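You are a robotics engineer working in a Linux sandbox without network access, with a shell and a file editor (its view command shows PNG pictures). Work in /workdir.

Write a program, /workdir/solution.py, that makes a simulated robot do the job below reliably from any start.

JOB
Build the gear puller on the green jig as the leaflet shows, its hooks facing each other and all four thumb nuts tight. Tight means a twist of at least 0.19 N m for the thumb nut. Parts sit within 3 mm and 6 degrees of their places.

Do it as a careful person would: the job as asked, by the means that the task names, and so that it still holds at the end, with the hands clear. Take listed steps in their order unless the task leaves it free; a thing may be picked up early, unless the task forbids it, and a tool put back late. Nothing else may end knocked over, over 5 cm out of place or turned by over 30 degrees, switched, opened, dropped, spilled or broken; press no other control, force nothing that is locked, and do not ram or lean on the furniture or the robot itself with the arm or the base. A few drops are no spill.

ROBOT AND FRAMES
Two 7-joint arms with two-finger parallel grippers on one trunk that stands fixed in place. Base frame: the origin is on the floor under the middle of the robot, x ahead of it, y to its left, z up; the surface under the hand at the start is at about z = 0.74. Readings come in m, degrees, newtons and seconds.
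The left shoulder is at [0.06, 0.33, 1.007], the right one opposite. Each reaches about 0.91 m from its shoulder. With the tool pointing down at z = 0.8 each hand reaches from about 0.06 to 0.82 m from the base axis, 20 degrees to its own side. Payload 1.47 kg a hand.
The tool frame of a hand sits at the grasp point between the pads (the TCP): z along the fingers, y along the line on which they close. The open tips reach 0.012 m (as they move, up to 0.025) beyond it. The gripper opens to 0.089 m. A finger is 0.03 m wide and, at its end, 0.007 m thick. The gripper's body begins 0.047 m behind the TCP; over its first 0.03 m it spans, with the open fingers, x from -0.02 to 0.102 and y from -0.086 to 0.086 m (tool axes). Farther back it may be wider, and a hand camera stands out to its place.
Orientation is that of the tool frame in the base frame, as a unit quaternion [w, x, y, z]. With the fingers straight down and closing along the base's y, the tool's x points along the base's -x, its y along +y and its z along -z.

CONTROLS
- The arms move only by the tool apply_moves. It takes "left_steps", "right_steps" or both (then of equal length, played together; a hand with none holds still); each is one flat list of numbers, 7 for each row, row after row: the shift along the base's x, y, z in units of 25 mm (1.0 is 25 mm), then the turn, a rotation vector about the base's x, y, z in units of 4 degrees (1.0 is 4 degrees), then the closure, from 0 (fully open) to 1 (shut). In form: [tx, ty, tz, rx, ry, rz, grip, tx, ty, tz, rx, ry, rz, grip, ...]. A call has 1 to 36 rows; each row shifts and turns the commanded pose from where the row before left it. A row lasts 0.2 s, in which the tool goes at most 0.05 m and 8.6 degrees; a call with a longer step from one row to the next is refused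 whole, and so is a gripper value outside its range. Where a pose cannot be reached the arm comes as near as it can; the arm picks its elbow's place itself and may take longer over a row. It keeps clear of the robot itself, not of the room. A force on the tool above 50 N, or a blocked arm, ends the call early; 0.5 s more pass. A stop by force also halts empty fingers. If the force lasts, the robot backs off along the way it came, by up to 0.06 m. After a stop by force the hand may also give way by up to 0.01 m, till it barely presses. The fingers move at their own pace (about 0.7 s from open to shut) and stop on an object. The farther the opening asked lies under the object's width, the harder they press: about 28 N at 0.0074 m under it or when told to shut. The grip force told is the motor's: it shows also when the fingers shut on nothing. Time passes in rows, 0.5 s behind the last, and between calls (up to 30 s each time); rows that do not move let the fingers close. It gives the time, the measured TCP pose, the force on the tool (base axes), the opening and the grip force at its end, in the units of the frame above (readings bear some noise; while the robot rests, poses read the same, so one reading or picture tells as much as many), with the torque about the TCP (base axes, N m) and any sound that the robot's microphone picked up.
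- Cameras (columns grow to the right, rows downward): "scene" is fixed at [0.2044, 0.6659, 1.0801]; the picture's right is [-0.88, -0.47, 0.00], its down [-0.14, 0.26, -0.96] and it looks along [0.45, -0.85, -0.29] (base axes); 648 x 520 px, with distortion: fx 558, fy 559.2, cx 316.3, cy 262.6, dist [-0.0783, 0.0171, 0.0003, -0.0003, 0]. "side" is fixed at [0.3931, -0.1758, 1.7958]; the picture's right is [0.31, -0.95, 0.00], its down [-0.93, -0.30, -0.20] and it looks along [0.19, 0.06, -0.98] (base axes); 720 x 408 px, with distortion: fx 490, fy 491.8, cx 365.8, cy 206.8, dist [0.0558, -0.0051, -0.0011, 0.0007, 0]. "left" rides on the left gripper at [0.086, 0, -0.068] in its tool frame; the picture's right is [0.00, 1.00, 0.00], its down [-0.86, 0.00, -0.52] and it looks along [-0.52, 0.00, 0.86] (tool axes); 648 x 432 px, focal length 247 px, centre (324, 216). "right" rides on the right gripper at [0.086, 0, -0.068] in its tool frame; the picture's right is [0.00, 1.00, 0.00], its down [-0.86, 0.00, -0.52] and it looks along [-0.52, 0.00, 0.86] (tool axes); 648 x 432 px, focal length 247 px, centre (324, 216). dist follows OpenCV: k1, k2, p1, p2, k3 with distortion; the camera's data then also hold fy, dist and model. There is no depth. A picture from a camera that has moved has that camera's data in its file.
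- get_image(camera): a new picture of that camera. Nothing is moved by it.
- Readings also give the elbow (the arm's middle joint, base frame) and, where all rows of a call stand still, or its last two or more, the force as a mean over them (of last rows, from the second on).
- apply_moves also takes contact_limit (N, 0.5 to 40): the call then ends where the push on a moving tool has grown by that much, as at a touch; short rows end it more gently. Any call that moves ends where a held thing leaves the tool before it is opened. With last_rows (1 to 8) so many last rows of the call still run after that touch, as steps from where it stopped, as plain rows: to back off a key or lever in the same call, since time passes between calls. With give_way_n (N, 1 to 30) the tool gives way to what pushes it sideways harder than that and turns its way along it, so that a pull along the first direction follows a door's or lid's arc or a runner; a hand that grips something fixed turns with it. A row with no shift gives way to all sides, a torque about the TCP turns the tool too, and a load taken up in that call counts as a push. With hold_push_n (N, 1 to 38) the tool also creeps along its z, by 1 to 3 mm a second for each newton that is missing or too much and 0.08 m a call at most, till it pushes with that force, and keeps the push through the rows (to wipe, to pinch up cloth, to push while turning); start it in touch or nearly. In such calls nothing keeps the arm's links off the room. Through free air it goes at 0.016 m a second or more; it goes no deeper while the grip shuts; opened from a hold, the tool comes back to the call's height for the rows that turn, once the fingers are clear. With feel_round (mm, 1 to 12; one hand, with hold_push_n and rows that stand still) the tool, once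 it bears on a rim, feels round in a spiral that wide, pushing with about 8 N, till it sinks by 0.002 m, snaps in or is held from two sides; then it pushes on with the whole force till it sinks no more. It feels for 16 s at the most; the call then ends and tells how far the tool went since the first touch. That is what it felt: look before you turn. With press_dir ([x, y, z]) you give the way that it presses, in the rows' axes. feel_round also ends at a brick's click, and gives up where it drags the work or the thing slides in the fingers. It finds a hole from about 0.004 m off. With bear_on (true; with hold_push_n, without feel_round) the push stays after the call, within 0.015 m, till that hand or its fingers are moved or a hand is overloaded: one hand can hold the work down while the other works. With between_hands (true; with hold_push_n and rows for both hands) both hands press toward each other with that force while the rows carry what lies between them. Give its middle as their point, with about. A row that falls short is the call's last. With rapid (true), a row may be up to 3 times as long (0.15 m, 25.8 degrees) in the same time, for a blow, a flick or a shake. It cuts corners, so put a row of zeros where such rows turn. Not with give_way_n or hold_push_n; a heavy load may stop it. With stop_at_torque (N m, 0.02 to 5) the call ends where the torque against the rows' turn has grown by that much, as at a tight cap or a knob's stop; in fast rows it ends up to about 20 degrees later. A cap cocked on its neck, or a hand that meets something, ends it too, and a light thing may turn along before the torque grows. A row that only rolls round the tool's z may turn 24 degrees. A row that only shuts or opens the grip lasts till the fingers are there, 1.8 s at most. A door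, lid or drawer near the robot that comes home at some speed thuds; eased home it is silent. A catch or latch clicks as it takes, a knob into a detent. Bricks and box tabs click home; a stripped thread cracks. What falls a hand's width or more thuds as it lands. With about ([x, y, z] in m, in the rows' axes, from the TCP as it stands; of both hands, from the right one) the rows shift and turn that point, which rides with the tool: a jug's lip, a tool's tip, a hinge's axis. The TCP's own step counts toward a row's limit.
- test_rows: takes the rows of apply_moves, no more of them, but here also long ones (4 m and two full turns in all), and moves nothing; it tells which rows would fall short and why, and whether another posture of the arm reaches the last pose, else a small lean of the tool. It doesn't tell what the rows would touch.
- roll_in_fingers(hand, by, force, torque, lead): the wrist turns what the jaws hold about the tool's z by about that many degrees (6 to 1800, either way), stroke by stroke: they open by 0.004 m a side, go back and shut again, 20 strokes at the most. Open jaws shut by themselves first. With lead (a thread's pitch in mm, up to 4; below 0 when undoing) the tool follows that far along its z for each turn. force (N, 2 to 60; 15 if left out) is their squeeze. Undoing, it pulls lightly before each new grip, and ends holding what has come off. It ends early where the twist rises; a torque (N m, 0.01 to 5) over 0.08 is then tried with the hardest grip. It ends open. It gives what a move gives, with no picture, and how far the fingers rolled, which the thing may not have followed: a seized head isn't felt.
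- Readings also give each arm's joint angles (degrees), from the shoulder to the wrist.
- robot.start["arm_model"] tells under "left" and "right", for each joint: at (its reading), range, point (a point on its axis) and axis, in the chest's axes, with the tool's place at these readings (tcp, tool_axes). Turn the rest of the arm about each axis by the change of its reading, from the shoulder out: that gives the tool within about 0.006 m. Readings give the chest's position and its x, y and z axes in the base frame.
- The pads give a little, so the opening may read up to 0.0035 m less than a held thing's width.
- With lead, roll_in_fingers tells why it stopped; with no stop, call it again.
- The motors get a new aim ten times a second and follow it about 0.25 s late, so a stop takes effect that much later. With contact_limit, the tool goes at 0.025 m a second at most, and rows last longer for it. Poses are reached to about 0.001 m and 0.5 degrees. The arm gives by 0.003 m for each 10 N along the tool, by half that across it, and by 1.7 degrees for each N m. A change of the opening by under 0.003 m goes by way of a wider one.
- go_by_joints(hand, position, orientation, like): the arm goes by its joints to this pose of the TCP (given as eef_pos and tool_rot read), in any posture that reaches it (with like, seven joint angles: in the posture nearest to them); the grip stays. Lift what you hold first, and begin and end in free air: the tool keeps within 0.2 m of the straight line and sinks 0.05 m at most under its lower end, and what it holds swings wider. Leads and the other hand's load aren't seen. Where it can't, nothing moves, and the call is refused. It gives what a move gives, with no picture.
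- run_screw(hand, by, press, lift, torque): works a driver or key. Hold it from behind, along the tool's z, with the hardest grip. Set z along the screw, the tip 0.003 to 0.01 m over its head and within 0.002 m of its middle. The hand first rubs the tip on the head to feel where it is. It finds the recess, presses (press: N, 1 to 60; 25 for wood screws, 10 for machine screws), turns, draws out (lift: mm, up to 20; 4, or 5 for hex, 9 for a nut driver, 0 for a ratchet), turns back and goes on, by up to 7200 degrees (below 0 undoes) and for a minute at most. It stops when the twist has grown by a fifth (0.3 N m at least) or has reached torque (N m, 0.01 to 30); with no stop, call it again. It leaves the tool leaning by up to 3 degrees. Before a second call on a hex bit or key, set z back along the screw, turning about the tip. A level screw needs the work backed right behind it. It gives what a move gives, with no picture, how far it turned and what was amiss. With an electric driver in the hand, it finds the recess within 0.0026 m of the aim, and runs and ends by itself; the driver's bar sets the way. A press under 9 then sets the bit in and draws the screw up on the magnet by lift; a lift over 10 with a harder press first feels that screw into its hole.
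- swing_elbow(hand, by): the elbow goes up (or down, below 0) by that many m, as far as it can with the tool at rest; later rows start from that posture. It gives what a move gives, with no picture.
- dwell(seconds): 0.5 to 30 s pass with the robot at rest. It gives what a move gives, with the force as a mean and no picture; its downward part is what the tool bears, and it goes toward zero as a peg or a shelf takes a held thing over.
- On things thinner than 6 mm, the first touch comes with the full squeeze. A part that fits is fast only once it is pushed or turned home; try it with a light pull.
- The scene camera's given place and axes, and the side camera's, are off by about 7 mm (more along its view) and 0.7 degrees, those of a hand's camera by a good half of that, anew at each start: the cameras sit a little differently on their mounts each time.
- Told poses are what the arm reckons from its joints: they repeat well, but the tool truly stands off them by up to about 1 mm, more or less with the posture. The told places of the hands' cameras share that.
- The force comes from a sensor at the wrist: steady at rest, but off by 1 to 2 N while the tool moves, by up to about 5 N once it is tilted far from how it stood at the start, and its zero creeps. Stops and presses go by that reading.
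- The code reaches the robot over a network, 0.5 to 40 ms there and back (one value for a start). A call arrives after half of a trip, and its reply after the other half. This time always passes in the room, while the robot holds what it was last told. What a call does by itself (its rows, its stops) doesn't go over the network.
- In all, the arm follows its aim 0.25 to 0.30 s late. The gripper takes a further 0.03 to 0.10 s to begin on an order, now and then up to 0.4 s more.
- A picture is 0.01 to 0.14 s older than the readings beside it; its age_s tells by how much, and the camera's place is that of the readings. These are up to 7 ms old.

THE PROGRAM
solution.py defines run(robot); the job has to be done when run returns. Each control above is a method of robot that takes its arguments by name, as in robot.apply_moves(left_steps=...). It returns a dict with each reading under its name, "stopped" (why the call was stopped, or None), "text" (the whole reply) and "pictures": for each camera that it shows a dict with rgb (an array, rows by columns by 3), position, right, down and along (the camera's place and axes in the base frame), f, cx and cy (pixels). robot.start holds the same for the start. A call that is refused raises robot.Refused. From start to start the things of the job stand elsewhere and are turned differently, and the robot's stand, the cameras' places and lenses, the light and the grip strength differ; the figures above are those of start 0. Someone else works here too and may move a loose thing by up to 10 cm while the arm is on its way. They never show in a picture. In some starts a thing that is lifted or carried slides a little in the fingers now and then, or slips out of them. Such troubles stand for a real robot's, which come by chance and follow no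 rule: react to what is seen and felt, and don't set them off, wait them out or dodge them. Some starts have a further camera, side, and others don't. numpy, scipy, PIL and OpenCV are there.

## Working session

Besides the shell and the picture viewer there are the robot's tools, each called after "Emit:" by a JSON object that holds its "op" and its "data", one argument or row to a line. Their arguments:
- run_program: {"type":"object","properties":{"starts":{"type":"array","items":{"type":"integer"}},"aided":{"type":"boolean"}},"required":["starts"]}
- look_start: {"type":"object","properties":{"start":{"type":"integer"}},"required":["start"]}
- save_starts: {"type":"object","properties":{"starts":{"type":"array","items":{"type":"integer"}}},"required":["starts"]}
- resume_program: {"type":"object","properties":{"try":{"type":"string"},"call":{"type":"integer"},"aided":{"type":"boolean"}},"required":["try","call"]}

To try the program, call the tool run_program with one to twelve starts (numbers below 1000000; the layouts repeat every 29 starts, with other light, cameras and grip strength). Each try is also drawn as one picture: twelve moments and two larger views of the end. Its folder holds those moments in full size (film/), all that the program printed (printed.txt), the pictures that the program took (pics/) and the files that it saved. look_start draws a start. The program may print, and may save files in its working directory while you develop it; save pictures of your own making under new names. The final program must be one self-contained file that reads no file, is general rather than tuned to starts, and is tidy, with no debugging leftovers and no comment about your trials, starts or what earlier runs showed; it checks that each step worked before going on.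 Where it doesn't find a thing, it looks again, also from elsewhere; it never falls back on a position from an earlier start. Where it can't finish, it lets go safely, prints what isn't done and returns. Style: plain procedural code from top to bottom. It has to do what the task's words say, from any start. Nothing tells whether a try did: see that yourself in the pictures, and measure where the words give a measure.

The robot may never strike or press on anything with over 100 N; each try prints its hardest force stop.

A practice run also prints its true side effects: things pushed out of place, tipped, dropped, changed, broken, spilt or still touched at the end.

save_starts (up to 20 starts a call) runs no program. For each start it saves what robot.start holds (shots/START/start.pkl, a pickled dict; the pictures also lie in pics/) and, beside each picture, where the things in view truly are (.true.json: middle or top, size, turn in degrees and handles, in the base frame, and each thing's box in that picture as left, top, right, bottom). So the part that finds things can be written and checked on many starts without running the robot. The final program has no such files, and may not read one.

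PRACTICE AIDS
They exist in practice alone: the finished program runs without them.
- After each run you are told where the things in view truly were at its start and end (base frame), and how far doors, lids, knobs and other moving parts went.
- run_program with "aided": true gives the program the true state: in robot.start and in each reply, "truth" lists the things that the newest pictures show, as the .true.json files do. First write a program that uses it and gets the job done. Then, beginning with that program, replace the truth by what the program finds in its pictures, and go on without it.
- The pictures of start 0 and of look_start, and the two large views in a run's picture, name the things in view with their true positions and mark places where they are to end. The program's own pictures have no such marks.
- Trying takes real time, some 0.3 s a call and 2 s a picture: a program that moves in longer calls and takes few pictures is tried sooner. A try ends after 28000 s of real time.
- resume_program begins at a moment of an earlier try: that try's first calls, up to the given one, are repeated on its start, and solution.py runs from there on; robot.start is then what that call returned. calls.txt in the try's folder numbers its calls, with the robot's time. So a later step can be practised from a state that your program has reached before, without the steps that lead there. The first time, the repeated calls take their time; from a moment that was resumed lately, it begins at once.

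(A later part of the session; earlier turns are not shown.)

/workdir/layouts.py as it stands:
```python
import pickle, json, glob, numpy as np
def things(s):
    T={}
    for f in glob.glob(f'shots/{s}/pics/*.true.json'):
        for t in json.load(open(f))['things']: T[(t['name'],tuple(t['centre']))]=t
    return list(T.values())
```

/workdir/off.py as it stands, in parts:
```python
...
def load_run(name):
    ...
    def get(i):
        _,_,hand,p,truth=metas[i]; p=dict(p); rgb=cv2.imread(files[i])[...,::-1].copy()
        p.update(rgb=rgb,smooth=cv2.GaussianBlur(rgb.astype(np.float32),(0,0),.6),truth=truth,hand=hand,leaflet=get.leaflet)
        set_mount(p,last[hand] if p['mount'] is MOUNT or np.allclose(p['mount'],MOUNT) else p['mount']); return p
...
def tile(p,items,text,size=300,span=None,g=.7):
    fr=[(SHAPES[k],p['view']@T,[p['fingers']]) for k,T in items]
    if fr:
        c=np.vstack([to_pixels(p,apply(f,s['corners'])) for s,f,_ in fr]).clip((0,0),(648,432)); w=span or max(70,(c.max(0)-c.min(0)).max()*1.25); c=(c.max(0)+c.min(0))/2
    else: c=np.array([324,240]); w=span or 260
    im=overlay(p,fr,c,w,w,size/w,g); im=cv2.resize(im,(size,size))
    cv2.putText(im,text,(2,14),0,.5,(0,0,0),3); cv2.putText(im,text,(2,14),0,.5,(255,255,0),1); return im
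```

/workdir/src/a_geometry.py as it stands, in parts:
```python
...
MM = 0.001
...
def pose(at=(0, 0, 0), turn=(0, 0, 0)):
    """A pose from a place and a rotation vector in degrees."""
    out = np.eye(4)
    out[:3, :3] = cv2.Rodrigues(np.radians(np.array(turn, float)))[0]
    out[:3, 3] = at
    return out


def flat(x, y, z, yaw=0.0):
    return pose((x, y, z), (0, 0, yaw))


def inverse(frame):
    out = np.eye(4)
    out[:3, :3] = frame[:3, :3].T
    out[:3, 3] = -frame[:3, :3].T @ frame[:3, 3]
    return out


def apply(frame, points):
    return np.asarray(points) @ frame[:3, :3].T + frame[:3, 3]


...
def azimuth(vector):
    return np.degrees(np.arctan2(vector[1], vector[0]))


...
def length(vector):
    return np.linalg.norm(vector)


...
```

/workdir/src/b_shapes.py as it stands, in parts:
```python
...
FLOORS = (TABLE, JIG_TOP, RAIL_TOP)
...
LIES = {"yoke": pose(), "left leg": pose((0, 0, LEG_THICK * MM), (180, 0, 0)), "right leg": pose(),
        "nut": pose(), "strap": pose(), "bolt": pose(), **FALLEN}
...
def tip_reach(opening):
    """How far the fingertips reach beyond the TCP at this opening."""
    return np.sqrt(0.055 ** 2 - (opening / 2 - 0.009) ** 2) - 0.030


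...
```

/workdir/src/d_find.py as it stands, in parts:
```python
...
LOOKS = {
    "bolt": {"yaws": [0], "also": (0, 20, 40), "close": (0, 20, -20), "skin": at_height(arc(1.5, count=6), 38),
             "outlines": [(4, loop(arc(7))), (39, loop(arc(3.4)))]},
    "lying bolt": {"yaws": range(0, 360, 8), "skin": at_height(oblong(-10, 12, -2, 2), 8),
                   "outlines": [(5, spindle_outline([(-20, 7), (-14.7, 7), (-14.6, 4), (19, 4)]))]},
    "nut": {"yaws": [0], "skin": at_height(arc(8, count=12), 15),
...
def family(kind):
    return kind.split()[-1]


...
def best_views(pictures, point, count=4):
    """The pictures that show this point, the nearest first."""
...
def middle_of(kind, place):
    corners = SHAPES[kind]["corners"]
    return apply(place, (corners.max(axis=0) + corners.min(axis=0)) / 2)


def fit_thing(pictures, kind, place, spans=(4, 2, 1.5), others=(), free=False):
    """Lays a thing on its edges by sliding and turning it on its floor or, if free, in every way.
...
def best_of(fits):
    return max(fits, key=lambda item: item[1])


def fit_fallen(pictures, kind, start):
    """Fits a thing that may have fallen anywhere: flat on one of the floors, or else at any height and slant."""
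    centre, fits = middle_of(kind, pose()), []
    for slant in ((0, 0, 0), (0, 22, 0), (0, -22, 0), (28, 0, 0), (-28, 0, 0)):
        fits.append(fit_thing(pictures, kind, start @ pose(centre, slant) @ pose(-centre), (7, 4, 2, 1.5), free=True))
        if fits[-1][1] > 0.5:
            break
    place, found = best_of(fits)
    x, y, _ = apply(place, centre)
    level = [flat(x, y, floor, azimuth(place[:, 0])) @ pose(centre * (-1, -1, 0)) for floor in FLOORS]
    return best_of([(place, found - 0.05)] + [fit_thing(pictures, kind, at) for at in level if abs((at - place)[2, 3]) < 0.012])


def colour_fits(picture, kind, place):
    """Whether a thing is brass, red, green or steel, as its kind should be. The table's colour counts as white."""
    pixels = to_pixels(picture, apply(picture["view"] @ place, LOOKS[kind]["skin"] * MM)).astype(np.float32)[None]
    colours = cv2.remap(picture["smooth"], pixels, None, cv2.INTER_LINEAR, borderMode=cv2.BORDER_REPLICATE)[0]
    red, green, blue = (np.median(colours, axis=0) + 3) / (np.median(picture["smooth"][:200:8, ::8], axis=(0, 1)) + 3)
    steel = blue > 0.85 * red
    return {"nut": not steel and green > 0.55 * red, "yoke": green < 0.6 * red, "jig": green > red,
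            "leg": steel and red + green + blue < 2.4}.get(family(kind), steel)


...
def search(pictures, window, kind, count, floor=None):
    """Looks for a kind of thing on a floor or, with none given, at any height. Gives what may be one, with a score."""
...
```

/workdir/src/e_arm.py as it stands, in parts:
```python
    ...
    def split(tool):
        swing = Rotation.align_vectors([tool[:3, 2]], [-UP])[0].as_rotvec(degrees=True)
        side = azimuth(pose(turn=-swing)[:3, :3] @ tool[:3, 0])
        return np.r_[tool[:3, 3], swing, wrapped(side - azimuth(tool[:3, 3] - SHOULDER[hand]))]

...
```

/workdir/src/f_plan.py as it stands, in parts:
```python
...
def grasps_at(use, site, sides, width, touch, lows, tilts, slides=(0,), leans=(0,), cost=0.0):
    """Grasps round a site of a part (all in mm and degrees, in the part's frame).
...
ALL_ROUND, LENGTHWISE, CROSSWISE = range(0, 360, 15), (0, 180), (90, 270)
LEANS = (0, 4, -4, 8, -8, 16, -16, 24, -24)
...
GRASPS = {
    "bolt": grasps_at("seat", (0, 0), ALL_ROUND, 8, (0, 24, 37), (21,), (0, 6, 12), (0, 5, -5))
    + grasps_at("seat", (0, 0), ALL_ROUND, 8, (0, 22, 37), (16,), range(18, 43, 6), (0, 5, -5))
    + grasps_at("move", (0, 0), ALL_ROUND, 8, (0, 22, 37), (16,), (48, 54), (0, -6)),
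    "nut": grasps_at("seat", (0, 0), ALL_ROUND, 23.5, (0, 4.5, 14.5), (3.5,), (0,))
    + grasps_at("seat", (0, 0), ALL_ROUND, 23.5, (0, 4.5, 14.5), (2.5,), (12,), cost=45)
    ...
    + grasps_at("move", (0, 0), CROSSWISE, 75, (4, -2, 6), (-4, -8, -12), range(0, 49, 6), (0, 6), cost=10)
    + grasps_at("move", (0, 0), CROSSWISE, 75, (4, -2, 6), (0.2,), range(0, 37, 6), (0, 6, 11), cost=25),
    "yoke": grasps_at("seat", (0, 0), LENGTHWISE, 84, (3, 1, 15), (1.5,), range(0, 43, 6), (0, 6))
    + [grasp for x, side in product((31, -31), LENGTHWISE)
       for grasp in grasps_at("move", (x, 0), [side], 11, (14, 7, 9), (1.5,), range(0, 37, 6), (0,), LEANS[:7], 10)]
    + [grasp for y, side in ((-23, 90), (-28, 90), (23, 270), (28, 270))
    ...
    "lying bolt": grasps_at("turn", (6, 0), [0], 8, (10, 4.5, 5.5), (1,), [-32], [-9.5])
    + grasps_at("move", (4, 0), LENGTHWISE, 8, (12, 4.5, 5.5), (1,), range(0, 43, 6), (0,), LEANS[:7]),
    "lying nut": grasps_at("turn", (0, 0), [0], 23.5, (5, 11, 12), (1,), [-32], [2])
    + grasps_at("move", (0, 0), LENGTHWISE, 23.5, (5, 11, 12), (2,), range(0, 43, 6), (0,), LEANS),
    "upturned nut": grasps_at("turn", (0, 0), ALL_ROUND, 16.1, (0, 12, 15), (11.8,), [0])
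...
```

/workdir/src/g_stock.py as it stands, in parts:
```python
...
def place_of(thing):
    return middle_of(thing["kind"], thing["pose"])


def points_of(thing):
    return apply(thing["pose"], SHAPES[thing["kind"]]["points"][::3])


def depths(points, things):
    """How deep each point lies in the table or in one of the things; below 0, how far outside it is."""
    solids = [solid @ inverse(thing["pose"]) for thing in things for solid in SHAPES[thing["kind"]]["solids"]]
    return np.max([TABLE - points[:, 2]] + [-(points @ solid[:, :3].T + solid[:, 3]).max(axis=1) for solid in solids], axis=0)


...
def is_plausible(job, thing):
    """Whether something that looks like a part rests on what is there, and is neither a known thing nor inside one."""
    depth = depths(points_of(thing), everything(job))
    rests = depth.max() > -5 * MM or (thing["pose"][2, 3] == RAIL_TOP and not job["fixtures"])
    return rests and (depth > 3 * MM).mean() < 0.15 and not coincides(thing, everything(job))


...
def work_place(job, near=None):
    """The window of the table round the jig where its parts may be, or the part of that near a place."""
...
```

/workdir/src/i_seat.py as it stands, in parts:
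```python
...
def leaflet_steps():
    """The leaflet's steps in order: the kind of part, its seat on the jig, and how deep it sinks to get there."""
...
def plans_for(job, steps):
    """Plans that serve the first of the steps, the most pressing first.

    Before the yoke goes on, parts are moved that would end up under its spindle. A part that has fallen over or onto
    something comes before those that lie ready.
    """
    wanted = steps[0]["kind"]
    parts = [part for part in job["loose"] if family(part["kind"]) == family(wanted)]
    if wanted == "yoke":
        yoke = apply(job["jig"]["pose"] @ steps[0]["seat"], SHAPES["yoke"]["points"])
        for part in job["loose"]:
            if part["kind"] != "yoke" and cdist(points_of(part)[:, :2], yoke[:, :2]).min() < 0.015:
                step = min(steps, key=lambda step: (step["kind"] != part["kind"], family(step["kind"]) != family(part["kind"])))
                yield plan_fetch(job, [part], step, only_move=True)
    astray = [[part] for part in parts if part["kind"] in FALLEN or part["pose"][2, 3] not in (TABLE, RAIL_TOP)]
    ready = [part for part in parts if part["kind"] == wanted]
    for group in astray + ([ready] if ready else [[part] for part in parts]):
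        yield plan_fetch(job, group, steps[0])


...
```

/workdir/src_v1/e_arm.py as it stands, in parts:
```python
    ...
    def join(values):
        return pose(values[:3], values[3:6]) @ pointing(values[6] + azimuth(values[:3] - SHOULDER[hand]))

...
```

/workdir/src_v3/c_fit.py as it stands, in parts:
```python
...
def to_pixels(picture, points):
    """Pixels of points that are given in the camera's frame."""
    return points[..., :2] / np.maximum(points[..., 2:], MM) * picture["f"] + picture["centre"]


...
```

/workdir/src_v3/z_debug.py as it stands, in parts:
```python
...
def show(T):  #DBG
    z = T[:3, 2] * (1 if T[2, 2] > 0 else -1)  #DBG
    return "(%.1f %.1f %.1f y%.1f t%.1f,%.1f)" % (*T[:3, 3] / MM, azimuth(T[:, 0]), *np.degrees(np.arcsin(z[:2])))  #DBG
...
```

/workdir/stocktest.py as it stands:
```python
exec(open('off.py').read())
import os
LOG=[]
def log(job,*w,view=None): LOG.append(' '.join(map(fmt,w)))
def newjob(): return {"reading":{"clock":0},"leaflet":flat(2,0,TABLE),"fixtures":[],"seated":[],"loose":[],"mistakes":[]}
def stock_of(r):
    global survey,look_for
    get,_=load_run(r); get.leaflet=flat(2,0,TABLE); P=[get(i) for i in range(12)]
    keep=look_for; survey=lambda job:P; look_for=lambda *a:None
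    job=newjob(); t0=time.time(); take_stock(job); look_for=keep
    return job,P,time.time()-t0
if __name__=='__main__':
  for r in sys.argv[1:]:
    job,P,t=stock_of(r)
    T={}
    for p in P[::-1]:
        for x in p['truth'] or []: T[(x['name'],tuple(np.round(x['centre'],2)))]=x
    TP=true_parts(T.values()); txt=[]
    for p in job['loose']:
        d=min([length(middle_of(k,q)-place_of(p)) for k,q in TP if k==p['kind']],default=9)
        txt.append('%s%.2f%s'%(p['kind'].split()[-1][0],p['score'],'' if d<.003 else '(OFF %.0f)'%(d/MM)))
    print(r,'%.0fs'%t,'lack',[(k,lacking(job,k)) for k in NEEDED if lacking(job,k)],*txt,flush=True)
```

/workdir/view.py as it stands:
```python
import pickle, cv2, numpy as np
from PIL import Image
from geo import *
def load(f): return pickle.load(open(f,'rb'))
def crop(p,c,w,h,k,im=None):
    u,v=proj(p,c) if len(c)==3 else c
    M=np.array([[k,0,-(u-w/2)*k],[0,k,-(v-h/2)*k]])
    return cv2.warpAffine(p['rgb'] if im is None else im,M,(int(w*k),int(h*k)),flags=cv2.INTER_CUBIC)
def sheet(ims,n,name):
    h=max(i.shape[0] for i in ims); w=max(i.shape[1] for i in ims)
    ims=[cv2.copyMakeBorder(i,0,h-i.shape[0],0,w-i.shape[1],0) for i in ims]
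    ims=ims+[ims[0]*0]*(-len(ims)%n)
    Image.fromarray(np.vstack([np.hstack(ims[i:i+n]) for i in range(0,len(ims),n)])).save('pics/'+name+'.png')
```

```bash
cd /workdir && cat > droptest.py <<'EOF'
exec(open('stocktest.py').read().split("if __name__")[0])
import re
for r in sys.argv[1:]:
    L=open('runs/%s/log.txt'%r).read().split('\n')
    if not any(' LOST ' in l for l in L): continue
    job0,_,_=stock_of(r); get,_=load_run(r)
    for i,l in enumerate(L):
        if ' LOST ' not in l: continue
        fam=l.split()[-1]; n=int(l.split()[1][1:]); P=[get(k) for k in range(n+1,min(n+4,get.count))]
        done=sum(' seated ' in x for x in L[:i]); steps=leaflet_steps()
        job=dict(job0); job['reading']={'clock':200}; job['mistakes']=[]
        job['seated']=[]; T={}
        # true state: newest truth per place
        TT=[t for p in P for t in p['truth'] or []]; U=[]
        for t in TT:
            if not any(u['name']==t['name'] and length(np.array(u['centre'])-t['centre'])<.004 for u in U): U.append(t)
        for st in steps:
            at=job['jig']['pose']@st['seat']
            if any(u['name'].endswith(family(st['kind'])) and length(np.array(u['centre'])-middle_of(st['kind'],at))<.007 for u in U): job['seated'].append({'kind':st['kind'],'pose':at})
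        job['loose']=[p for p in job0['loose'] if any(u['name'].endswith(family(p['kind'])) and length(np.array(u['centre'])-place_of(p))<.007 for u in U)]
        known=job['seated']+job['loose']
        miss=[u for u in U if u['name'].endswith(fam) and not any(family(k['kind'])==fam and length(np.array(u['centre'])-place_of(k))<.007 for k in known)]
        w=next((x for x in L[i:] if 'LOOK NEAR' in x),None); near=np.mean([inverse(p['view'])[:2,3] for p in P],0)
        near=np.array(miss[0]['centre'][:2])+[.03,-.03] if miss else near
        t0=time.time(); kinds=[k for k in LIES if family(k)==fam]
        things=[t for k in kinds for t in search(P,work_place(job,near),k,12)]; dt=time.time()-t0
        print(r,l.split()[0],'#%d'%n,fam,'%.0fs'%dt,'TRUE',[(u['centre'],u['tilt']) for u in miss])
        for t in sorted(things,key=lambda t:-t['score']):
            ok=is_plausible(job,t); d=min([length(np.array(u['centre'])-place_of(t)) for u in miss],default=9)
            if ok and t['score']>.3 or d<.006: print('     ',t['kind'],'%.2f'%t['score'],ok,'d%.1f'%(d/MM),show(t['pose']))
        sys.stdout.flush()
EOF
R=$(ls runs | grep '^014_start'); (python3 droptest.py $(echo $R | cut -d' ' -f1-6) > ps1.txt 2>&1 &); python3 droptest.py $(echo $R | cut -d' ' -f7-12) > ps2.txt 2>&1; sleep 45; cat ps1.txt ps2.txt | cut -c1-170
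```

```text
014_start13 106.8 #15 bolt 5s TRUE [([0.567, 0.088, 0.745], 95)]
      lying bolt 0.54 True d1.7 (567.9 87.6 740.0 y-27.3 t0.0,0.0)
014_start13 346.6 #34 strap 1s TRUE [([0.418, -0.168, 0.742], 0)]
      strap 0.72 True d0.4 (418.1 -168.3 740.0 y82.8 t0.0,0.0)
      strap 0.38 True d13.8 (419.8 -154.3 740.0 y83.1 t0.0,0.0)
014_start13 379.1 #38 strap 2s TRUE [([0.473, -0.191, 0.742], 0)]
      strap 0.69 True d1.2 (471.9 -190.6 740.0 y90.1 t0.0,0.0)
      strap 0.40 True d14.7 (471.7 -176.4 740.0 y90.4 t0.0,0.0)
      strap 0.37 True d13.7 (471.8 -204.7 740.0 y90.0 t0.0,0.0)
      strap 0.31 True d28.7 (479.4 -216.3 752.0 y89.3 t0.0,0.0)
014_start13 472.2 #46 yoke 5s TRUE []
014_start15 317.9 #37 leg 11s TRUE [([0.744, 0.076, 0.748], 0)]
      right leg 0.69 True d0.8 (705.7 99.0 740.0 y156.1 t0.0,0.0)
      left leg 0.59 True d10.5 (706.2 98.8 740.0 y156.1 t0.0,0.0)
      hook-up leg 0.51 True d6.8 (706.4 102.0 743.6 y155.2 t0.8,-11.1)
      right leg 0.43 True d8.7 (698.3 102.1 740.0 y156.3 t0.0,0.0)
      hook-up leg 0.42 True d11.5 (778.5 68.6 740.0 y-21.7 t0.0,0.0)
      right leg 0.42 True d9.6 (716.0 95.7 736.3 y155.6 t-4.6,-2.0)
      hook-up leg 0.42 True d14.7 (720.8 96.3 737.3 y153.4 t-8.3,-7.1)
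      hook-down leg 0.40 True d5.6 (706.6 101.0 738.5 y154.5 t2.1,-5.8)
      left leg 0.39 True d14.3 (715.2 95.6 740.0 y155.4 t0.0,0.0)
      right leg 0.39 True d97.4 (658.2 85.5 760.5 y90.3 t5.8,-7.9)
      hook-up leg 0.37 True d93.1 (660.3 84.7 752.0 y88.5 t0.0,0.0)
      hook-up leg 0.37 True d102.2 (658.9 -20.7 755.0 y-89.9 t0.0,0.0)
      right leg 0.36 True d17.4 (721.8 113.4 743.0 y151.5 t-3.2,-8.2)
      hook-up leg 0.35 True d35.5 (754.3 78.0 740.0 y-21.8 t0.0,0.0)
      hook-down leg 0.35 True d14.7 (719.6 96.9 737.1 y154.8 t-0.9,-10.6)
      left leg 0.35 True d15.9 (790.9 79.1 742.5 y-23.7 t-3.8,-6.1)
      hook-up leg 0.35 True d88.0 (653.6 103.6 752.6 y93.5 t18.1,9.3)
      left leg 0.33 True d89.6 (660.9 26.7 755.0 y-90.0 t0.0,0.0)
      right leg 0.33 True d95.5 (654.2 102.0 759.0 y88.8 t17.8,-12.0)
      hook-down leg 0.33 True d115.0 (842.5 91.5 751.5 y-95.0 t-21.9,12.1)
      left leg 0.33 True d27.6 (761.5 77.3 740.0 y-18.9 t0.0,0.0)
      hook-down leg 0.32 True d92.1 (659.4 86.0 749.0 y89.5 t0.1,-4.3)
      hook-up leg 0.31 True d32.5 (735.6 85.6 740.0 y154.3 t0.0,0.0)
      hook-down leg 0.31 True d86.5 (658.1 31.9 752.4 y-88.7 t5.5,7.3)
014_start2 85.2 #12 bolt 3s TRUE [([0.553, 0.059, 0.745], 95)]
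      lying bolt 0.57 True d2.1 (554.1 58.7 740.0 y75.1 t0.0,0.0)
      lying bolt 0.39 True d140.1 (691.9 45.5 747.3 y128.5 t-0.7,-2.4)
      bolt 0.32 True d158.3 (649.9 174.1 758.6 y29.0 t-9.0,25.6)
      lying bolt 0.31 True d132.8 (577.0 188.9 752.0 y-11.1 t0.0,0.0)
014_start2 150.7 #17 bolt 4s TRUE [([0.547, 0.038, 0.745], 95)]
      lying bolt 0.58 True d1.6 (546.6 37.5 740.0 y-135.5 t0.0,0.0)
      lying bolt 0.42 True d192.7 (736.7 -8.0 753.9 y-51.4 t-20.0,18.8)
      lying bolt 0.42 True d145.4 (688.8 45.9 751.3 y128.2 t21.7,10.8)
      lying bolt 0.41 True d164.4 (526.3 -125.1 752.0 y-89.2 t0.0,0.0)
      lying bolt 0.41 True d100.2 (645.1 25.8 737.3 y-177.2 t2.8,-29.2)
      lying bolt 0.38 True d177.4 (725.3 44.7 749.0 y-148.4 t-16.8,27.4)
      bolt 0.35 True d192.3 (737.9 -7.6 742.7 y10.0 t-10.0,18.1)
      bolt 0.33 True d47.0 (525.0 6.1 752.0 y30.6 t0.0,0.0)
      bolt 0.32 True d107.7 (533.8 -55.5 745.4 y4.5 t-3.6,-37.5)
      bolt 0.32 True d138.8 (682.9 64.4 738.5 y10.6 t4.3,-29.6)
      bolt 0.31 True d153.0 (525.7 -111.1 752.0 y6.5 t0.0,0.0)
      bolt 0.30 True d135.6 (676.3 69.2 752.0 y48.0 t0.0,0.0)
014_start2 499.9 #50 strap 1s TRUE []
014_start2 537.8 #54 strap 1s TRUE [([0.635, 0.148, 0.742], 0)]
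      strap 0.58 True d0.2 (635.1 147.9 740.0 y107.4 t0.0,0.0)
      strap 0.38 True d167.9 (547.8 9.1 773.5 y-0.2 t3.3,-22.0)
014_start25 1332.8 #67 nut 3s TRUE [([0.702, -0.103, 0.764], 90), ([0.596, -0.219, 0.778], 7), ([0.617, -0.159, 0.785], 7), ([0.577, -0.12, 0.784], 7)]
      nut 0.70 False d1.0 (596.0 -219.5 769.9 y-0.1 t-3.6,-0.7)
      nut 0.66 False d0.4 (578.0 -119.1 776.8 y-0.7 t-5.5,-5.4)
      nut 0.63 False d0.9 (616.6 -158.4 777.8 y0.1 t-3.5,-4.1)
      upturned nut 0.51 False d4.2 (577.7 -119.4 780.8 y-0.6 t-5.9,-5.5)
      upturned nut 0.50 False d4.3 (616.4 -158.5 781.7 y0.5 t-3.4,-5.1)
      upturned nut 0.49 False d3.3 (595.7 -219.7 773.6 y-0.1 t-3.5,0.1)
      lying nut 0.36 False d1.4 (614.9 -165.1 776.6 y-113.6 t7.8,29.8)
      nut 0.35 True d4.3 (701.4 -99.0 755.0 y0.7 t0.0,0.0)
      upturned nut 0.33 True d6.9 (701.3 -96.8 751.9 y2.3 t13.5,-11.4)
014_start26 132.9 #18 bolt 4s TRUE [([0.546, -0.038, 0.757], 97)]
      lying bolt 0.51 True d1.6 (545.8 -37.6 752.0 y104.8 t0.0,0.0)
      lying bolt 0.47 True d26.6 (527.0 -57.1 752.0 y-91.2 t0.0,0.0)
      lying bolt 0.45 True d136.1 (527.0 -173.3 752.0 y-90.2 t0.0,0.0)
      lying bolt 0.45 True d218.2 (426.7 -222.4 749.4 y-57.6 t-2.9,15.1)
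      bolt 0.31 True d127.5 (526.5 -162.8 755.0 y33.9 t0.0,0.0)
014_start26 376.7 #44 strap 2s TRUE [([0.646, -0.058, 0.754], 0)]
      strap 0.72 True d0.6 (645.9 -58.6 752.0 y157.6 t0.0,0.0)
      strap 0.42 True d95.8 (553.1 -41.7 769.3 y0.7 t0.4,-9.9)
      strap 0.41 True d14.3 (632.6 -53.0 752.0 y157.3 t0.0,0.0)
      strap 0.40 True d142.1 (561.8 -170.2 770.9 y-1.3 t2.4,-23.4)
      strap 0.38 True d112.0 (536.4 -41.9 769.0 y0.5 t-0.4,-9.8)
      strap 0.38 True d14.1 (658.8 -63.9 752.0 y157.5 t0.0,0.0)
      strap 0.37 True d79.3 (570.0 -41.5 768.5 y0.7 t1.7,-9.0)
      strap 0.36 True d152.9 (546.6 -172.1 768.8 y3.0 t0.8,-26.9)
014_start28 364.2 #39 strap 1s TRUE [([0.608, 0.19, 0.742], 0)]
      strap 0.56 False d2.3 (607.5 191.0 738.0 y144.7 t-0.6,-1.6)
      strap 0.32 True d194.5 (543.4 9.2 770.4 y-0.2 t2.9,-3.9)
      strap 0.31 True d90.1 (557.3 263.7 758.0 y-0.9 t0.1,-40.1)
014_start4 244.2 #27 strap 2s TRUE []
      strap 0.72 True d9000.0 (613.2 -23.2 756.7 y24.8 t-0.9,1.0)
      strap 0.31 True d9000.0 (499.7 -82.4 754.9 y89.4 t-29.1,-0.0)
014_start4 432.2 #45 strap 2s TRUE []
      strap 0.64 True d9000.0 (577.0 216.8 755.0 y56.1 t0.0,0.0)
      strap 0.31 True d9000.0 (584.8 228.6 755.0 y56.4 t0.0,0.0)
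014_start4 469.7 #49 strap 1s TRUE [([0.62, 0.132, 0.742], 0)]
      strap 0.65 True d96.2 (576.7 216.5 755.0 y56.0 t0.0,0.0)
      strap 0.63 True d0.9 (619.7 131.1 740.0 y125.4 t0.0,0.0)
      strap 0.38 True d92.3 (571.5 209.1 755.0 y55.4 t0.0,0.0)
      strap 0.36 True d131.1 (568.0 12.5 755.0 y1.0 t0.0,0.0)
      strap 0.33 True d103.6 (584.6 228.2 755.0 y56.0 t0.0,0.0)
      strap 0.33 True d82.8 (585.8 205.9 755.0 y26.5 t0.0,0.0)
      strap 0.31 True d158.0 (563.9 -12.7 775.0 y1.5 t-0.7,36.0)
014_start6 201.2 #24 strap 2s TRUE [([0.645, 0.104, 0.742], 0)]
      strap 0.61 True d0.7 (645.1 103.3 740.0 y107.3 t0.0,0.0)
014_start6 272.0 #31 strap 1s TRUE [([0.453, -0.068, 0.742], 0)]
      strap 0.64 True d1.6 (454.0 -68.0 741.1 y89.7 t4.1,-0.0)
      strap 0.39 True d93.6 (546.2 -67.5 753.1 y87.3 t-14.3,9.0)
      strap 0.37 True d99.6 (546.7 -101.3 751.5 y90.7 t-14.5,-2.3)
      strap 0.33 True d14.5 (454.1 -82.5 740.0 y88.0 t0.0,0.0)
014_start6 465.4 #51 strap 2s TRUE [([0.645, 0.043, 0.742], 0)]
      strap 0.60 True d0.8 (644.3 42.8 740.0 y67.5 t0.0,0.0)
      strap 0.33 True d108.0 (576.0 -39.2 752.0 y-0.3 t0.0,0.0)
014_start7 571.0 #48 nut 4s TRUE [([0.574, -0.105, 0.747], 180)]
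      nut 0.75 True d2.5 (574.3 -106.0 737.2 y-0.3 t-0.2,0.6)
      upturned nut 0.70 True d1.1 (574.1 -106.0 740.0 y-0.6 t0.0,0.0)
      lying nut 0.39 True d3.4 (575.8 -101.0 737.0 y151.2 t-6.7,-29.0)
```

```bash
cd /workdir && cat > t1.py <<'EOF'
exec(open('stocktest.py').read().split("if __name__")[0])
r='014_start28'; job,_,_=stock_of(r); get,_=load_run(r); ims=[]
print(show(job['fixtures'][0]['pose']))
for k in (40,41,42):
    p=get(k); ims.append(tile(p,[('rest',job['fixtures'][0]['pose']),('strap',flat(.6075,.191,.74,144.7))],str(k),520))
sheet(ims,3,'m')
print([t for t in things(28) if 'rest' in t['name'] or 'rail' in t['name'] or 'strap' in t['name']])
print({t['name'] for t in things(28)})
EOF
python3 t1.py
```

```text
(536.3 242.3 740.0 y-1.8 t0.0,0.0)
[{'name': 'link strap', 'centre': [0.458, 0.245, 0.757], 'size': [0.075, 0.02, 0.004], 'yaw': -89.0, 'tilt': 0, 'foot_top_z': [0.755, 0.759], 'box': [380, 175, 424, 187]}, {'name': 'link strap', 'centre': [0.51, 0.243, 0.757], 'size': [0.075, 0.02, 0.004], 'yaw': -93.0, 'tilt': 0, 'foot_top_z': [0.755, 0.759], 'box': [376, 201, 417, 213]}, {'name': 'link strap', 'centre': [0.562, 0.242, 0.757], 'size': [0.075, 0.02, 0.004], 'yaw': -88.0, 'tilt': 0, 'foot_top_z': [0.755, 0.759], 'box': [373, 225, 412, 235]}, {'name': 'link strap', 'centre': [0.614, 0.241, 0.757], 'size': [0.075, 0.02, 0.004], 'yaw': -91.0, 'tilt': 0, 'foot_top_z': [0.755, 0.759], 'box': [369, 246, 406, 256]}, {'name': 'strap rest', 'centre': [0.536, 0.243, 0.747], 'size': [0.2, 0.05, 0.015], 'yaw': -1.0, 'tilt': 0, 'foot_top_z': [0.74, 0.755], 'box': [373, 165, 417, 259]}]
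{'link strap', 'puller leg', 'strap rest', 'red puller yoke', 'thumb nut', 'puller bolt'}
```

View /workdir/pics/m.png

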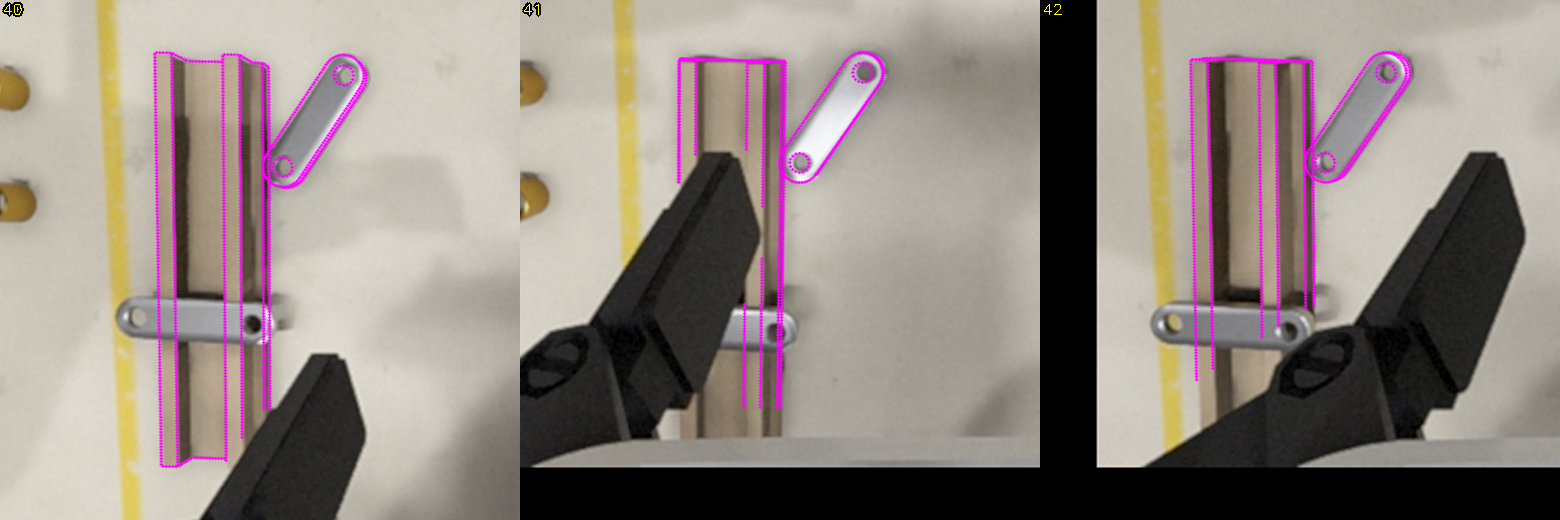

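```bash
cd /workdir && python3 - <<'EOF'
s=open('src/d_find.py').read()
old=s[s.index("    place, found = best_of(fits)\n    x, y, _ = apply(place, centre)"):s.index("def colour_fits")]
new='''    place, found = best_of(fits)
    x, y, z = apply(place, centre)
    offs = [abs(z - centre[2] - floor) for floor in FLOORS]
    fits = [fit_thing(pictures, kind, flat(x, y, floor, azimuth(place[:, 0])) @ pose(centre * (-1, -1, 0)))
            for floor, off in zip(FLOORS, offs) if off < 0.012]
    return best_of(fits + [(place, found - 0.06)] * bool(place[2, 2] < 0.994 or min(offs) > 0.0035))


'''
s=s.replace(old,new); open('src/d_find.py','w').write(s)
s=open('droptest.py').read()
s=s.replace("show(t['pose']))\n        sys","show(t['pose']),cols(P,t))\n        sys").replace("import re\n","""import re
def cols(P,t):
    out=[]
    for picture in best_views(P,place_of(t)):
        pixels = to_pixels(picture, apply(picture["view"] @ t['pose'], LOOKS[t['kind']]["skin"] * MM)).astype(np.float32)[None]
        colours = cv2.remap(picture["smooth"], pixels, None, cv2.INTER_LINEAR, borderMode=cv2.BORDER_REPLICATE)[0]
        out.append('%.2f/%.2f/%.2f'%tuple((np.median(colours, axis=0) + 3) / (np.median(picture["smooth"][:200:8, ::8], axis=(0, 1)) + 3)))
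    return ' '.join(out)
""").replace("t['score']>.3 or","t['score']>.39 or")
open('droptest.py','w').write(s)
EOF
R=$(ls runs | grep '^014_start'); (python3 droptest.py $(echo $R | cut -d' ' -f1-6) > ps1.txt 2>&1 &); python3 droptest.py $(echo $R | cut -d' ' -f7-12) > ps2.txt 2>&1; sleep 45; cat ps1.txt ps2.txt | cut -c1-150
```

```text
014_start13 106.8 #15 bolt 4s TRUE [([0.567, 0.088, 0.745], 95)]
      lying bolt 0.54 True d1.7 (567.9 87.6 740.0 y-27.3 t0.0,0.0) 0.42/0.43/0.45 0.72/0.73/0.75 0.66/0.67/0.72
014_start13 346.6 #34 strap 1s TRUE [([0.418, -0.168, 0.742], 0)]
      strap 0.72 True d0.4 (418.1 -168.3 740.0 y82.8 t0.0,0.0) 1.01/1.04/1.15 1.37/1.48/1.66 1.10/1.14/1.27
014_start13 379.1 #38 strap 2s TRUE [([0.473, -0.191, 0.742], 0)]
      strap 0.69 True d1.2 (471.9 -190.6 740.0 y90.1 t0.0,0.0) 1.26/1.30/1.44 1.23/1.29/1.46 1.04/1.08/1.21
      strap 0.40 True d14.7 (471.7 -176.4 740.0 y90.4 t0.0,0.0) 1.13/1.18/1.29 0.95/0.99/1.08 0.92/0.95/1.02
014_start13 472.2 #46 yoke 5s TRUE []
014_start15 317.9 #37 leg 11s TRUE [([0.744, 0.076, 0.748], 0)]
      right leg 0.69 True d0.8 (705.7 99.0 740.0 y156.1 t0.0,0.0) 0.43/0.46/0.55 0.34/0.37/0.45 0.41/0.44/0.53
      left leg 0.59 True d10.5 (706.2 98.8 740.0 y156.1 t0.0,0.0) 0.34/0.37/0.45 0.43/0.46/0.55 0.41/0.44/0.53
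      hook-up leg 0.48 True d7.4 (787.1 65.2 740.0 y-21.8 t0.0,0.0) 0.43/0.45/0.54 0.34/0.36/0.45 0.41/0.44/0.54
      right leg 0.43 True d8.7 (698.3 102.1 740.0 y156.3 t0.0,0.0) 0.46/0.49/0.58 0.43/0.45/0.55 0.34/0.37/0.45
      hook-up leg 0.42 True d11.5 (778.5 68.6 740.0 y-21.7 t0.0,0.0) 0.34/0.37/0.45 0.47/0.50/0.59 0.44/0.46/0.57
      right leg 0.42 True d8.4 (714.1 95.6 740.0 y155.8 t0.0,0.0) 0.45/0.47/0.56 0.33/0.35/0.43 0.40/0.42/0.51
      hook-up leg 0.42 True d14.7 (720.8 96.3 737.3 y153.4 t-8.3,-7.1) 0.45/0.47/0.57 0.32/0.34/0.41 0.39/0.41/0.50
      hook-down leg 0.40 True d5.6 (706.6 101.0 738.5 y154.5 t2.1,-5.8) 0.44/0.46/0.55 0.34/0.37/0.45 0.41/0.44/0.53
      left leg 0.39 True d14.3 (715.2 95.6 740.0 y155.4 t0.0,0.0) 0.45/0.47/0.56 0.33/0.35/0.43 0.39/0.42/0.51
014_start2 85.2 #12 bolt 4s TRUE [([0.553, 0.059, 0.745], 95)]
      lying bolt 0.57 True d2.1 (554.1 58.7 740.0 y75.1 t0.0,0.0) 0.54/0.56/0.58 0.67/0.68/0.71
      lying bolt 0.39 True d140.1 (691.9 45.5 747.3 y128.5 t-0.7,-2.4) 0.06/0.06/0.08 0.08/0.08/0.09 0.09/0.08/0.09
014_start2 150.7 #17 bolt 4s TRUE [([0.547, 0.038, 0.745], 95)]
      lying bolt 0.58 True d1.6 (546.6 37.5 740.0 y-135.5 t0.0,0.0) 0.47/0.48/0.51 0.57/0.60/0.69 0.49/0.52/0.57
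      lying bolt 0.45 True d51.1 (526.5 -7.3 752.0 y-90.0 t0.0,0.0) 0.49/0.52/0.56 0.64/0.71/0.82 0.80/0.86/0.97
      lying bolt 0.42 True d192.7 (736.7 -8.0 753.9 y-51.4 t-20.0,18.8) 0.08/0.08/0.10 0.14/0.15/0.18
      lying bolt 0.41 True d164.4 (526.3 -125.1 752.0 y-89.2 t0.0,0.0) 0.30/0.35/0.38 0.38/0.44/0.46
      lying bolt 0.40 True d99.3 (644.8 23.8 740.0 y-179.2 t0.0,0.0) 0.68/0.69/0.68 0.37/0.39/0.35 0.78/0.80/0.84
014_start2 499.9 #50 strap 2s TRUE []
014_start2 537.8 #54 strap 2s TRUE [([0.635, 0.148, 0.742], 0)]
      strap 0.58 True d0.2 (635.1 147.9 740.0 y107.4 t0.0,0.0) 0.89/0.92/1.03 0.66/0.71/0.77 0.68/0.70/0.78
014_start25 1332.8 #67 nut 4s TRUE [([0.702, -0.103, 0.764], 90), ([0.596, -0.219, 0.778], 7), ([0.617, -0.159, 0.785], 7), ([0.577, -0.12, 0.784], 7)
      nut 0.70 False d1.0 (596.0 -219.5 769.9 y-0.1 t-3.6,-0.7) 1.22/1.19/0.57 1.11/0.94/0.41
      nut 0.66 False d0.4 (578.0 -119.1 776.8 y-0.7 t-5.5,-5.4) 1.22/1.26/1.23 1.04/0.88/0.38
      nut 0.63 False d0.9 (616.6 -158.4 777.8 y0.1 t-3.5,-4.1) 1.22/1.17/0.53 1.37/1.41/1.37
      upturned nut 0.51 False d4.2 (577.7 -119.4 780.8 y-0.6 t-5.9,-5.5) 1.22/1.26/1.24 1.02/0.87/0.40
      upturned nut 0.50 False d4.3 (616.4 -158.5 781.7 y0.5 t-3.4,-5.1) 1.22/1.17/0.53 1.37/1.41/1.42
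      upturned nut 0.49 False d3.3 (595.7 -219.7 773.6 y-0.1 t-3.5,0.1) 1.22/1.19/0.60 1.11/0.94/0.42
      lying nut 0.36 False d1.4 (614.9 -165.1 776.6 y-113.6 t7.8,29.8) 1.22/1.19/0.58 1.37/1.41/1.28
      nut 0.35 True d4.3 (701.4 -99.0 755.0 y0.7 t0.0,0.0) 0.50/0.44/0.23 0.34/0.29/0.16 0.45/0.38/0.19
014_start26 132.9 #18 bolt 4s TRUE [([0.546, -0.038, 0.757], 97)]
      lying bolt 0.51 True d1.6 (545.8 -37.6 752.0 y104.8 t0.0,0.0) 0.47/0.54/0.57 0.32/0.34/0.36 0.22/0.24/0.24
      lying bolt 0.47 True d26.6 (527.0 -57.1 752.0 y-91.2 t0.0,0.0) 1.52/1.58/1.72 0.33/0.36/0.38 0.50/0.57/0.59
      lying bolt 0.45 True d136.1 (527.0 -173.3 752.0 y-90.2 t0.0,0.0) 1.05/1.09/1.18 1.33/1.41/1.55 0.89/0.94/1.02
      lying bolt 0.45 True d218.2 (426.7 -222.4 749.4 y-57.6 t-2.9,15.1) 0.60/0.62/0.60 0.13/0.13/0.14
014_start26 376.7 #44 strap 1s TRUE [([0.646, -0.058, 0.754], 0)]
      strap 0.72 True d0.6 (645.9 -58.6 752.0 y157.6 t0.0,0.0) 1.18/1.21/1.34 1.21/1.24/1.37 0.78/0.82/0.90
      strap 0.42 True d95.8 (553.1 -41.7 769.3 y0.7 t0.4,-9.9) 0.33/0.48/0.46 0.63/0.70/0.67 0.14/0.22/0.18
      strap 0.41 True d14.3 (632.6 -53.0 752.0 y157.3 t0.0,0.0) 0.82/0.87/0.96 0.79/0.82/0.90 0.54/0.62/0.65
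      strap 0.40 True d142.1 (561.8 -170.2 770.9 y-1.3 t2.4,-23.4) 0.70/0.75/0.94 0.46/0.51/0.64 0.67/0.74/0.93
014_start28 364.2 #39 strap 1s TRUE [([0.608, 0.19, 0.742], 0)]
      strap 0.56 True d0.6 (607.7 189.5 740.0 y144.6 t0.0,0.0) 1.24/1.31/1.46 0.63/0.68/0.75 0.77/0.80/0.89
014_start4 244.2 #27 strap 2s TRUE []
      strap 0.70 True d9000.0 (613.3 -22.8 755.0 y25.0 t0.0,0.0) 0.83/0.86/0.95 0.98/1.01/1.12 1.14/1.19/1.34
014_start4 432.2 #45 strap 2s TRUE []
      strap 0.64 True d9000.0 (577.0 216.8 755.0 y56.1 t0.0,0.0) 1.06/1.12/1.27 0.96/1.00/1.10 1.12/1.17/1.31
014_start4 469.7 #49 strap 1s TRUE [([0.62, 0.132, 0.742], 0)]
      strap 0.65 True d96.2 (576.7 216.5 755.0 y56.0 t0.0,0.0) 1.06/1.11/1.25 1.16/1.21/1.36
      strap 0.63 True d0.9 (619.7 131.1 740.0 y125.4 t0.0,0.0) 1.15/1.20/1.36 1.27/1.38/1.64 1.27/1.37/1.61
014_start6 201.2 #24 strap 2s TRUE [([0.645, 0.104, 0.742], 0)]
      strap 0.61 True d0.7 (645.1 103.3 740.0 y107.3 t0.0,0.0) 1.26/1.33/1.53 0.63/0.66/0.73 0.75/0.77/0.85
014_start6 272.0 #31 strap 2s TRUE [([0.453, -0.068, 0.742], 0)]
      strap 0.62 True d1.1 (454.1 -68.0 740.0 y89.7 t0.0,0.0) 1.18/1.26/1.43 1.13/1.20/1.37 1.23/1.34/1.60
      strap 0.39 True d93.6 (546.2 -67.5 753.1 y87.3 t-14.3,9.0) 0.35/0.62/0.48 0.36/0.63/0.48
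014_start6 465.4 #51 strap 2s TRUE [([0.645, 0.043, 0.742], 0)]
      strap 0.60 True d0.8 (644.3 42.8 740.0 y67.5 t0.0,0.0) 1.25/1.31/1.50 0.99/1.02/1.14 0.94/0.99/1.12
014_start7 571.0 #48 nut 4s TRUE [([0.574, -0.105, 0.747], 180)]
      nut 0.74 True d0.7 (574.3 -105.3 740.0 y-0.2 t0.0,0.0) 1.26/1.09/0.49 0.94/0.77/0.30
      upturned nut 0.70 True d1.1 (574.1 -106.0 740.0 y-0.6 t0.0,0.0) 1.27/1.11/0.54 1.05/0.88/0.40
      lying nut 0.39 True d3.4 (575.8 -101.0 737.0 y151.2 t-6.7,-29.0) 1.13/0.98/0.49 1.00/0.85/0.39
```

```bash
cd /workdir && python3 - <<'EOF'
s=open('src/f_plan.py').read()
s=s.replace('''(0.2,), range(0, 37, 6), (0, 6, 11), cost=25),
''','''(0.2,), range(0, 37, 6), (0, 6, 11), cost=25)
    + [grasp for x in (0, 18, -18)
       for grasp in grasps_at("move", (x, 0), LENGTHWISE, 20, (16, 0.7, 2), (0.2,), (8, 14, 20, 26), (0, 6), cost=50)],
''')
s=s.replace('''(1,), range(0, 43, 6), (0,), LEANS[:7]),
    "lying nut"''','''(1,), range(0, 43, 6), (0,), LEANS[:7])
    + grasps_at("move", (0, 0), CROSSWISE, 39.3, (3, 3, 7), (1,), range(0, 31, 6), (0, 6, 11, -6, -11), cost=15),
    "lying nut"''')
open('src/f_plan.py','w').write(s)
s=open('src/g_stock.py').read()
s=s.replace('''    return rests and (depth''','''    pierced = family(thing["kind"]) == "bolt" and depths(points_of(job["jig"]), [thing]).max() > 2.2 * MM
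    return rests and not pierced and (depth''')
open('src/g_stock.py','w').write(s)
EOF
python3 - <<'EOF'
import os; os.chdir('/workdir')
exec(open('off.py').read())
print(len(GRASPS['strap']),[(tl,round(g['cost'])) for g in GRASPS['strap'] if g['cost']>=50 and g['width']<.03 and g['side']==0 for tl in [round(np.degrees(np.arccos(-g['tool'][2,2])))]])
print([(round(g['cost'])) for g in GRASPS['lying bolt'] if g['width']>.03])
EOF
(python3 dropsim.py 1 strap 200 > ps1.txt 2>&1 ) & (python3 dropsim.py 1 bolt 160) > ps2.txt 2>&1; wait; cat ps1.txt ps2.txt
```

```text
172 [(8, 68), (26, 70), (8, 68), (26, 70), (8, 68), (26, 70)]
[15, 15, 17, 17, 19, 19, 17, 17, 19, 19, 17, 17, 19, 19, 21, 21, 22, 22, 25, 25, 24, 24, 22, 22, 22, 22, 31, 31, 31, 31, 27, 27, 25, 25, 32, 32, 28, 28, 37, 37, 31, 31]
6 strap gap 1 sNOPLAN[(775.1 110.3 740.0 y-116.9 t0.0,0.0) d0.748 az-17 leaf[-0.07 0.12]]
16 strap gap 2 sNOPLAN[(673.2 33.4 740.0 y89.0 t0.0,0.0) d0.681 az-26 leaf[-0.15 -0.05]]
strap 2 of 200
14 lying bolt gap 7 bNOPLAN[(705.5 136.3 740.0 y9.5 t0.0,0.0) d0.673 az-17 leaf[-0.17 0.10]]
26 lying bolt gap 1 bNOPLAN[(673.9 126.9 740.0 y-175.9 t0.0,0.0) d0.647 az-18 leaf[-0.14 0.23]]
bolt 2 of 160
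```

```bash
cd /workdir && python3 - <<'EOF'
import os; os.chdir('/workdir')
exec(open('off.py').read())
for touch in ((14,.7,2),(14,.7,3.3),(13,.7,3.3),(13,1.5,3.3)):
    G=grasps_at("move", (0, 0), [0], 20, touch, (0.2,), (8, 14, 20, 26,32), (0, 6), cost=50)
    print(touch,[(round(np.degrees(np.arccos(-g['tool'][2,2]))),round(g['cost']),round(apply(g['tool'],(-15.5*MM,0,tip_reach(.02)))[0]/MM),round(apply(g['tool'],(15.5*MM,0,tip_reach(.02)))[2]/MM)) for g in G])
EOF
```

```text
(14, 0.7, 2) [(8, 64, -15, 5), (14, 68, -10, 8), (20, 71, -10, 11)]
(14, 0.7, 3.3) [(8, 62, -15, 5), (8, 66, -9, 5), (14, 65, -16, 8), (14, 68, -10, 8), (20, 68, -16, 11), (20, 70, -10, 11), (26, 72, -10, 14)]
(13, 0.7, 3.3) [(8, 62, -15, 5), (8, 63, -9, 5), (14, 66, -16, 8), (14, 68, -10, 8), (20, 68, -16, 11), (20, 70, -10, 11)]
(13, 1.5, 3.3) [(8, 60, -15, 5), (8, 62, -9, 5), (14, 65, -15, 8), (14, 66, -9, 8), (20, 68, -16, 11), (20, 69, -10, 11), (26, 72, -10, 14)]
```

```bash
cd /workdir && python3 - <<'EOF'
s=open('src/f_plan.py').read()
s=s.replace('(16, 0.7, 2), (0.2,), (8, 14, 20, 26)','(14, 0.7, 3.3), (0.2,), (8, 14, 20, 26)')
open('src/f_plan.py','w').write(s)
s=open('src/i_seat.py').read()
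s=s.replace('''if family(part["kind"]) == family(wanted)]
    if wanted == "yoke":''','''if family(part["kind"]) == family(wanted) and len(part.get("failed", [])) < 4]
    if wanted == "yoke":''')
open('src/i_seat.py','w').write(s)
EOF
python3 dropsim.py 2 strap 100 && python3 build.py
```

```text
strap 0 of 100
1650 lines
```

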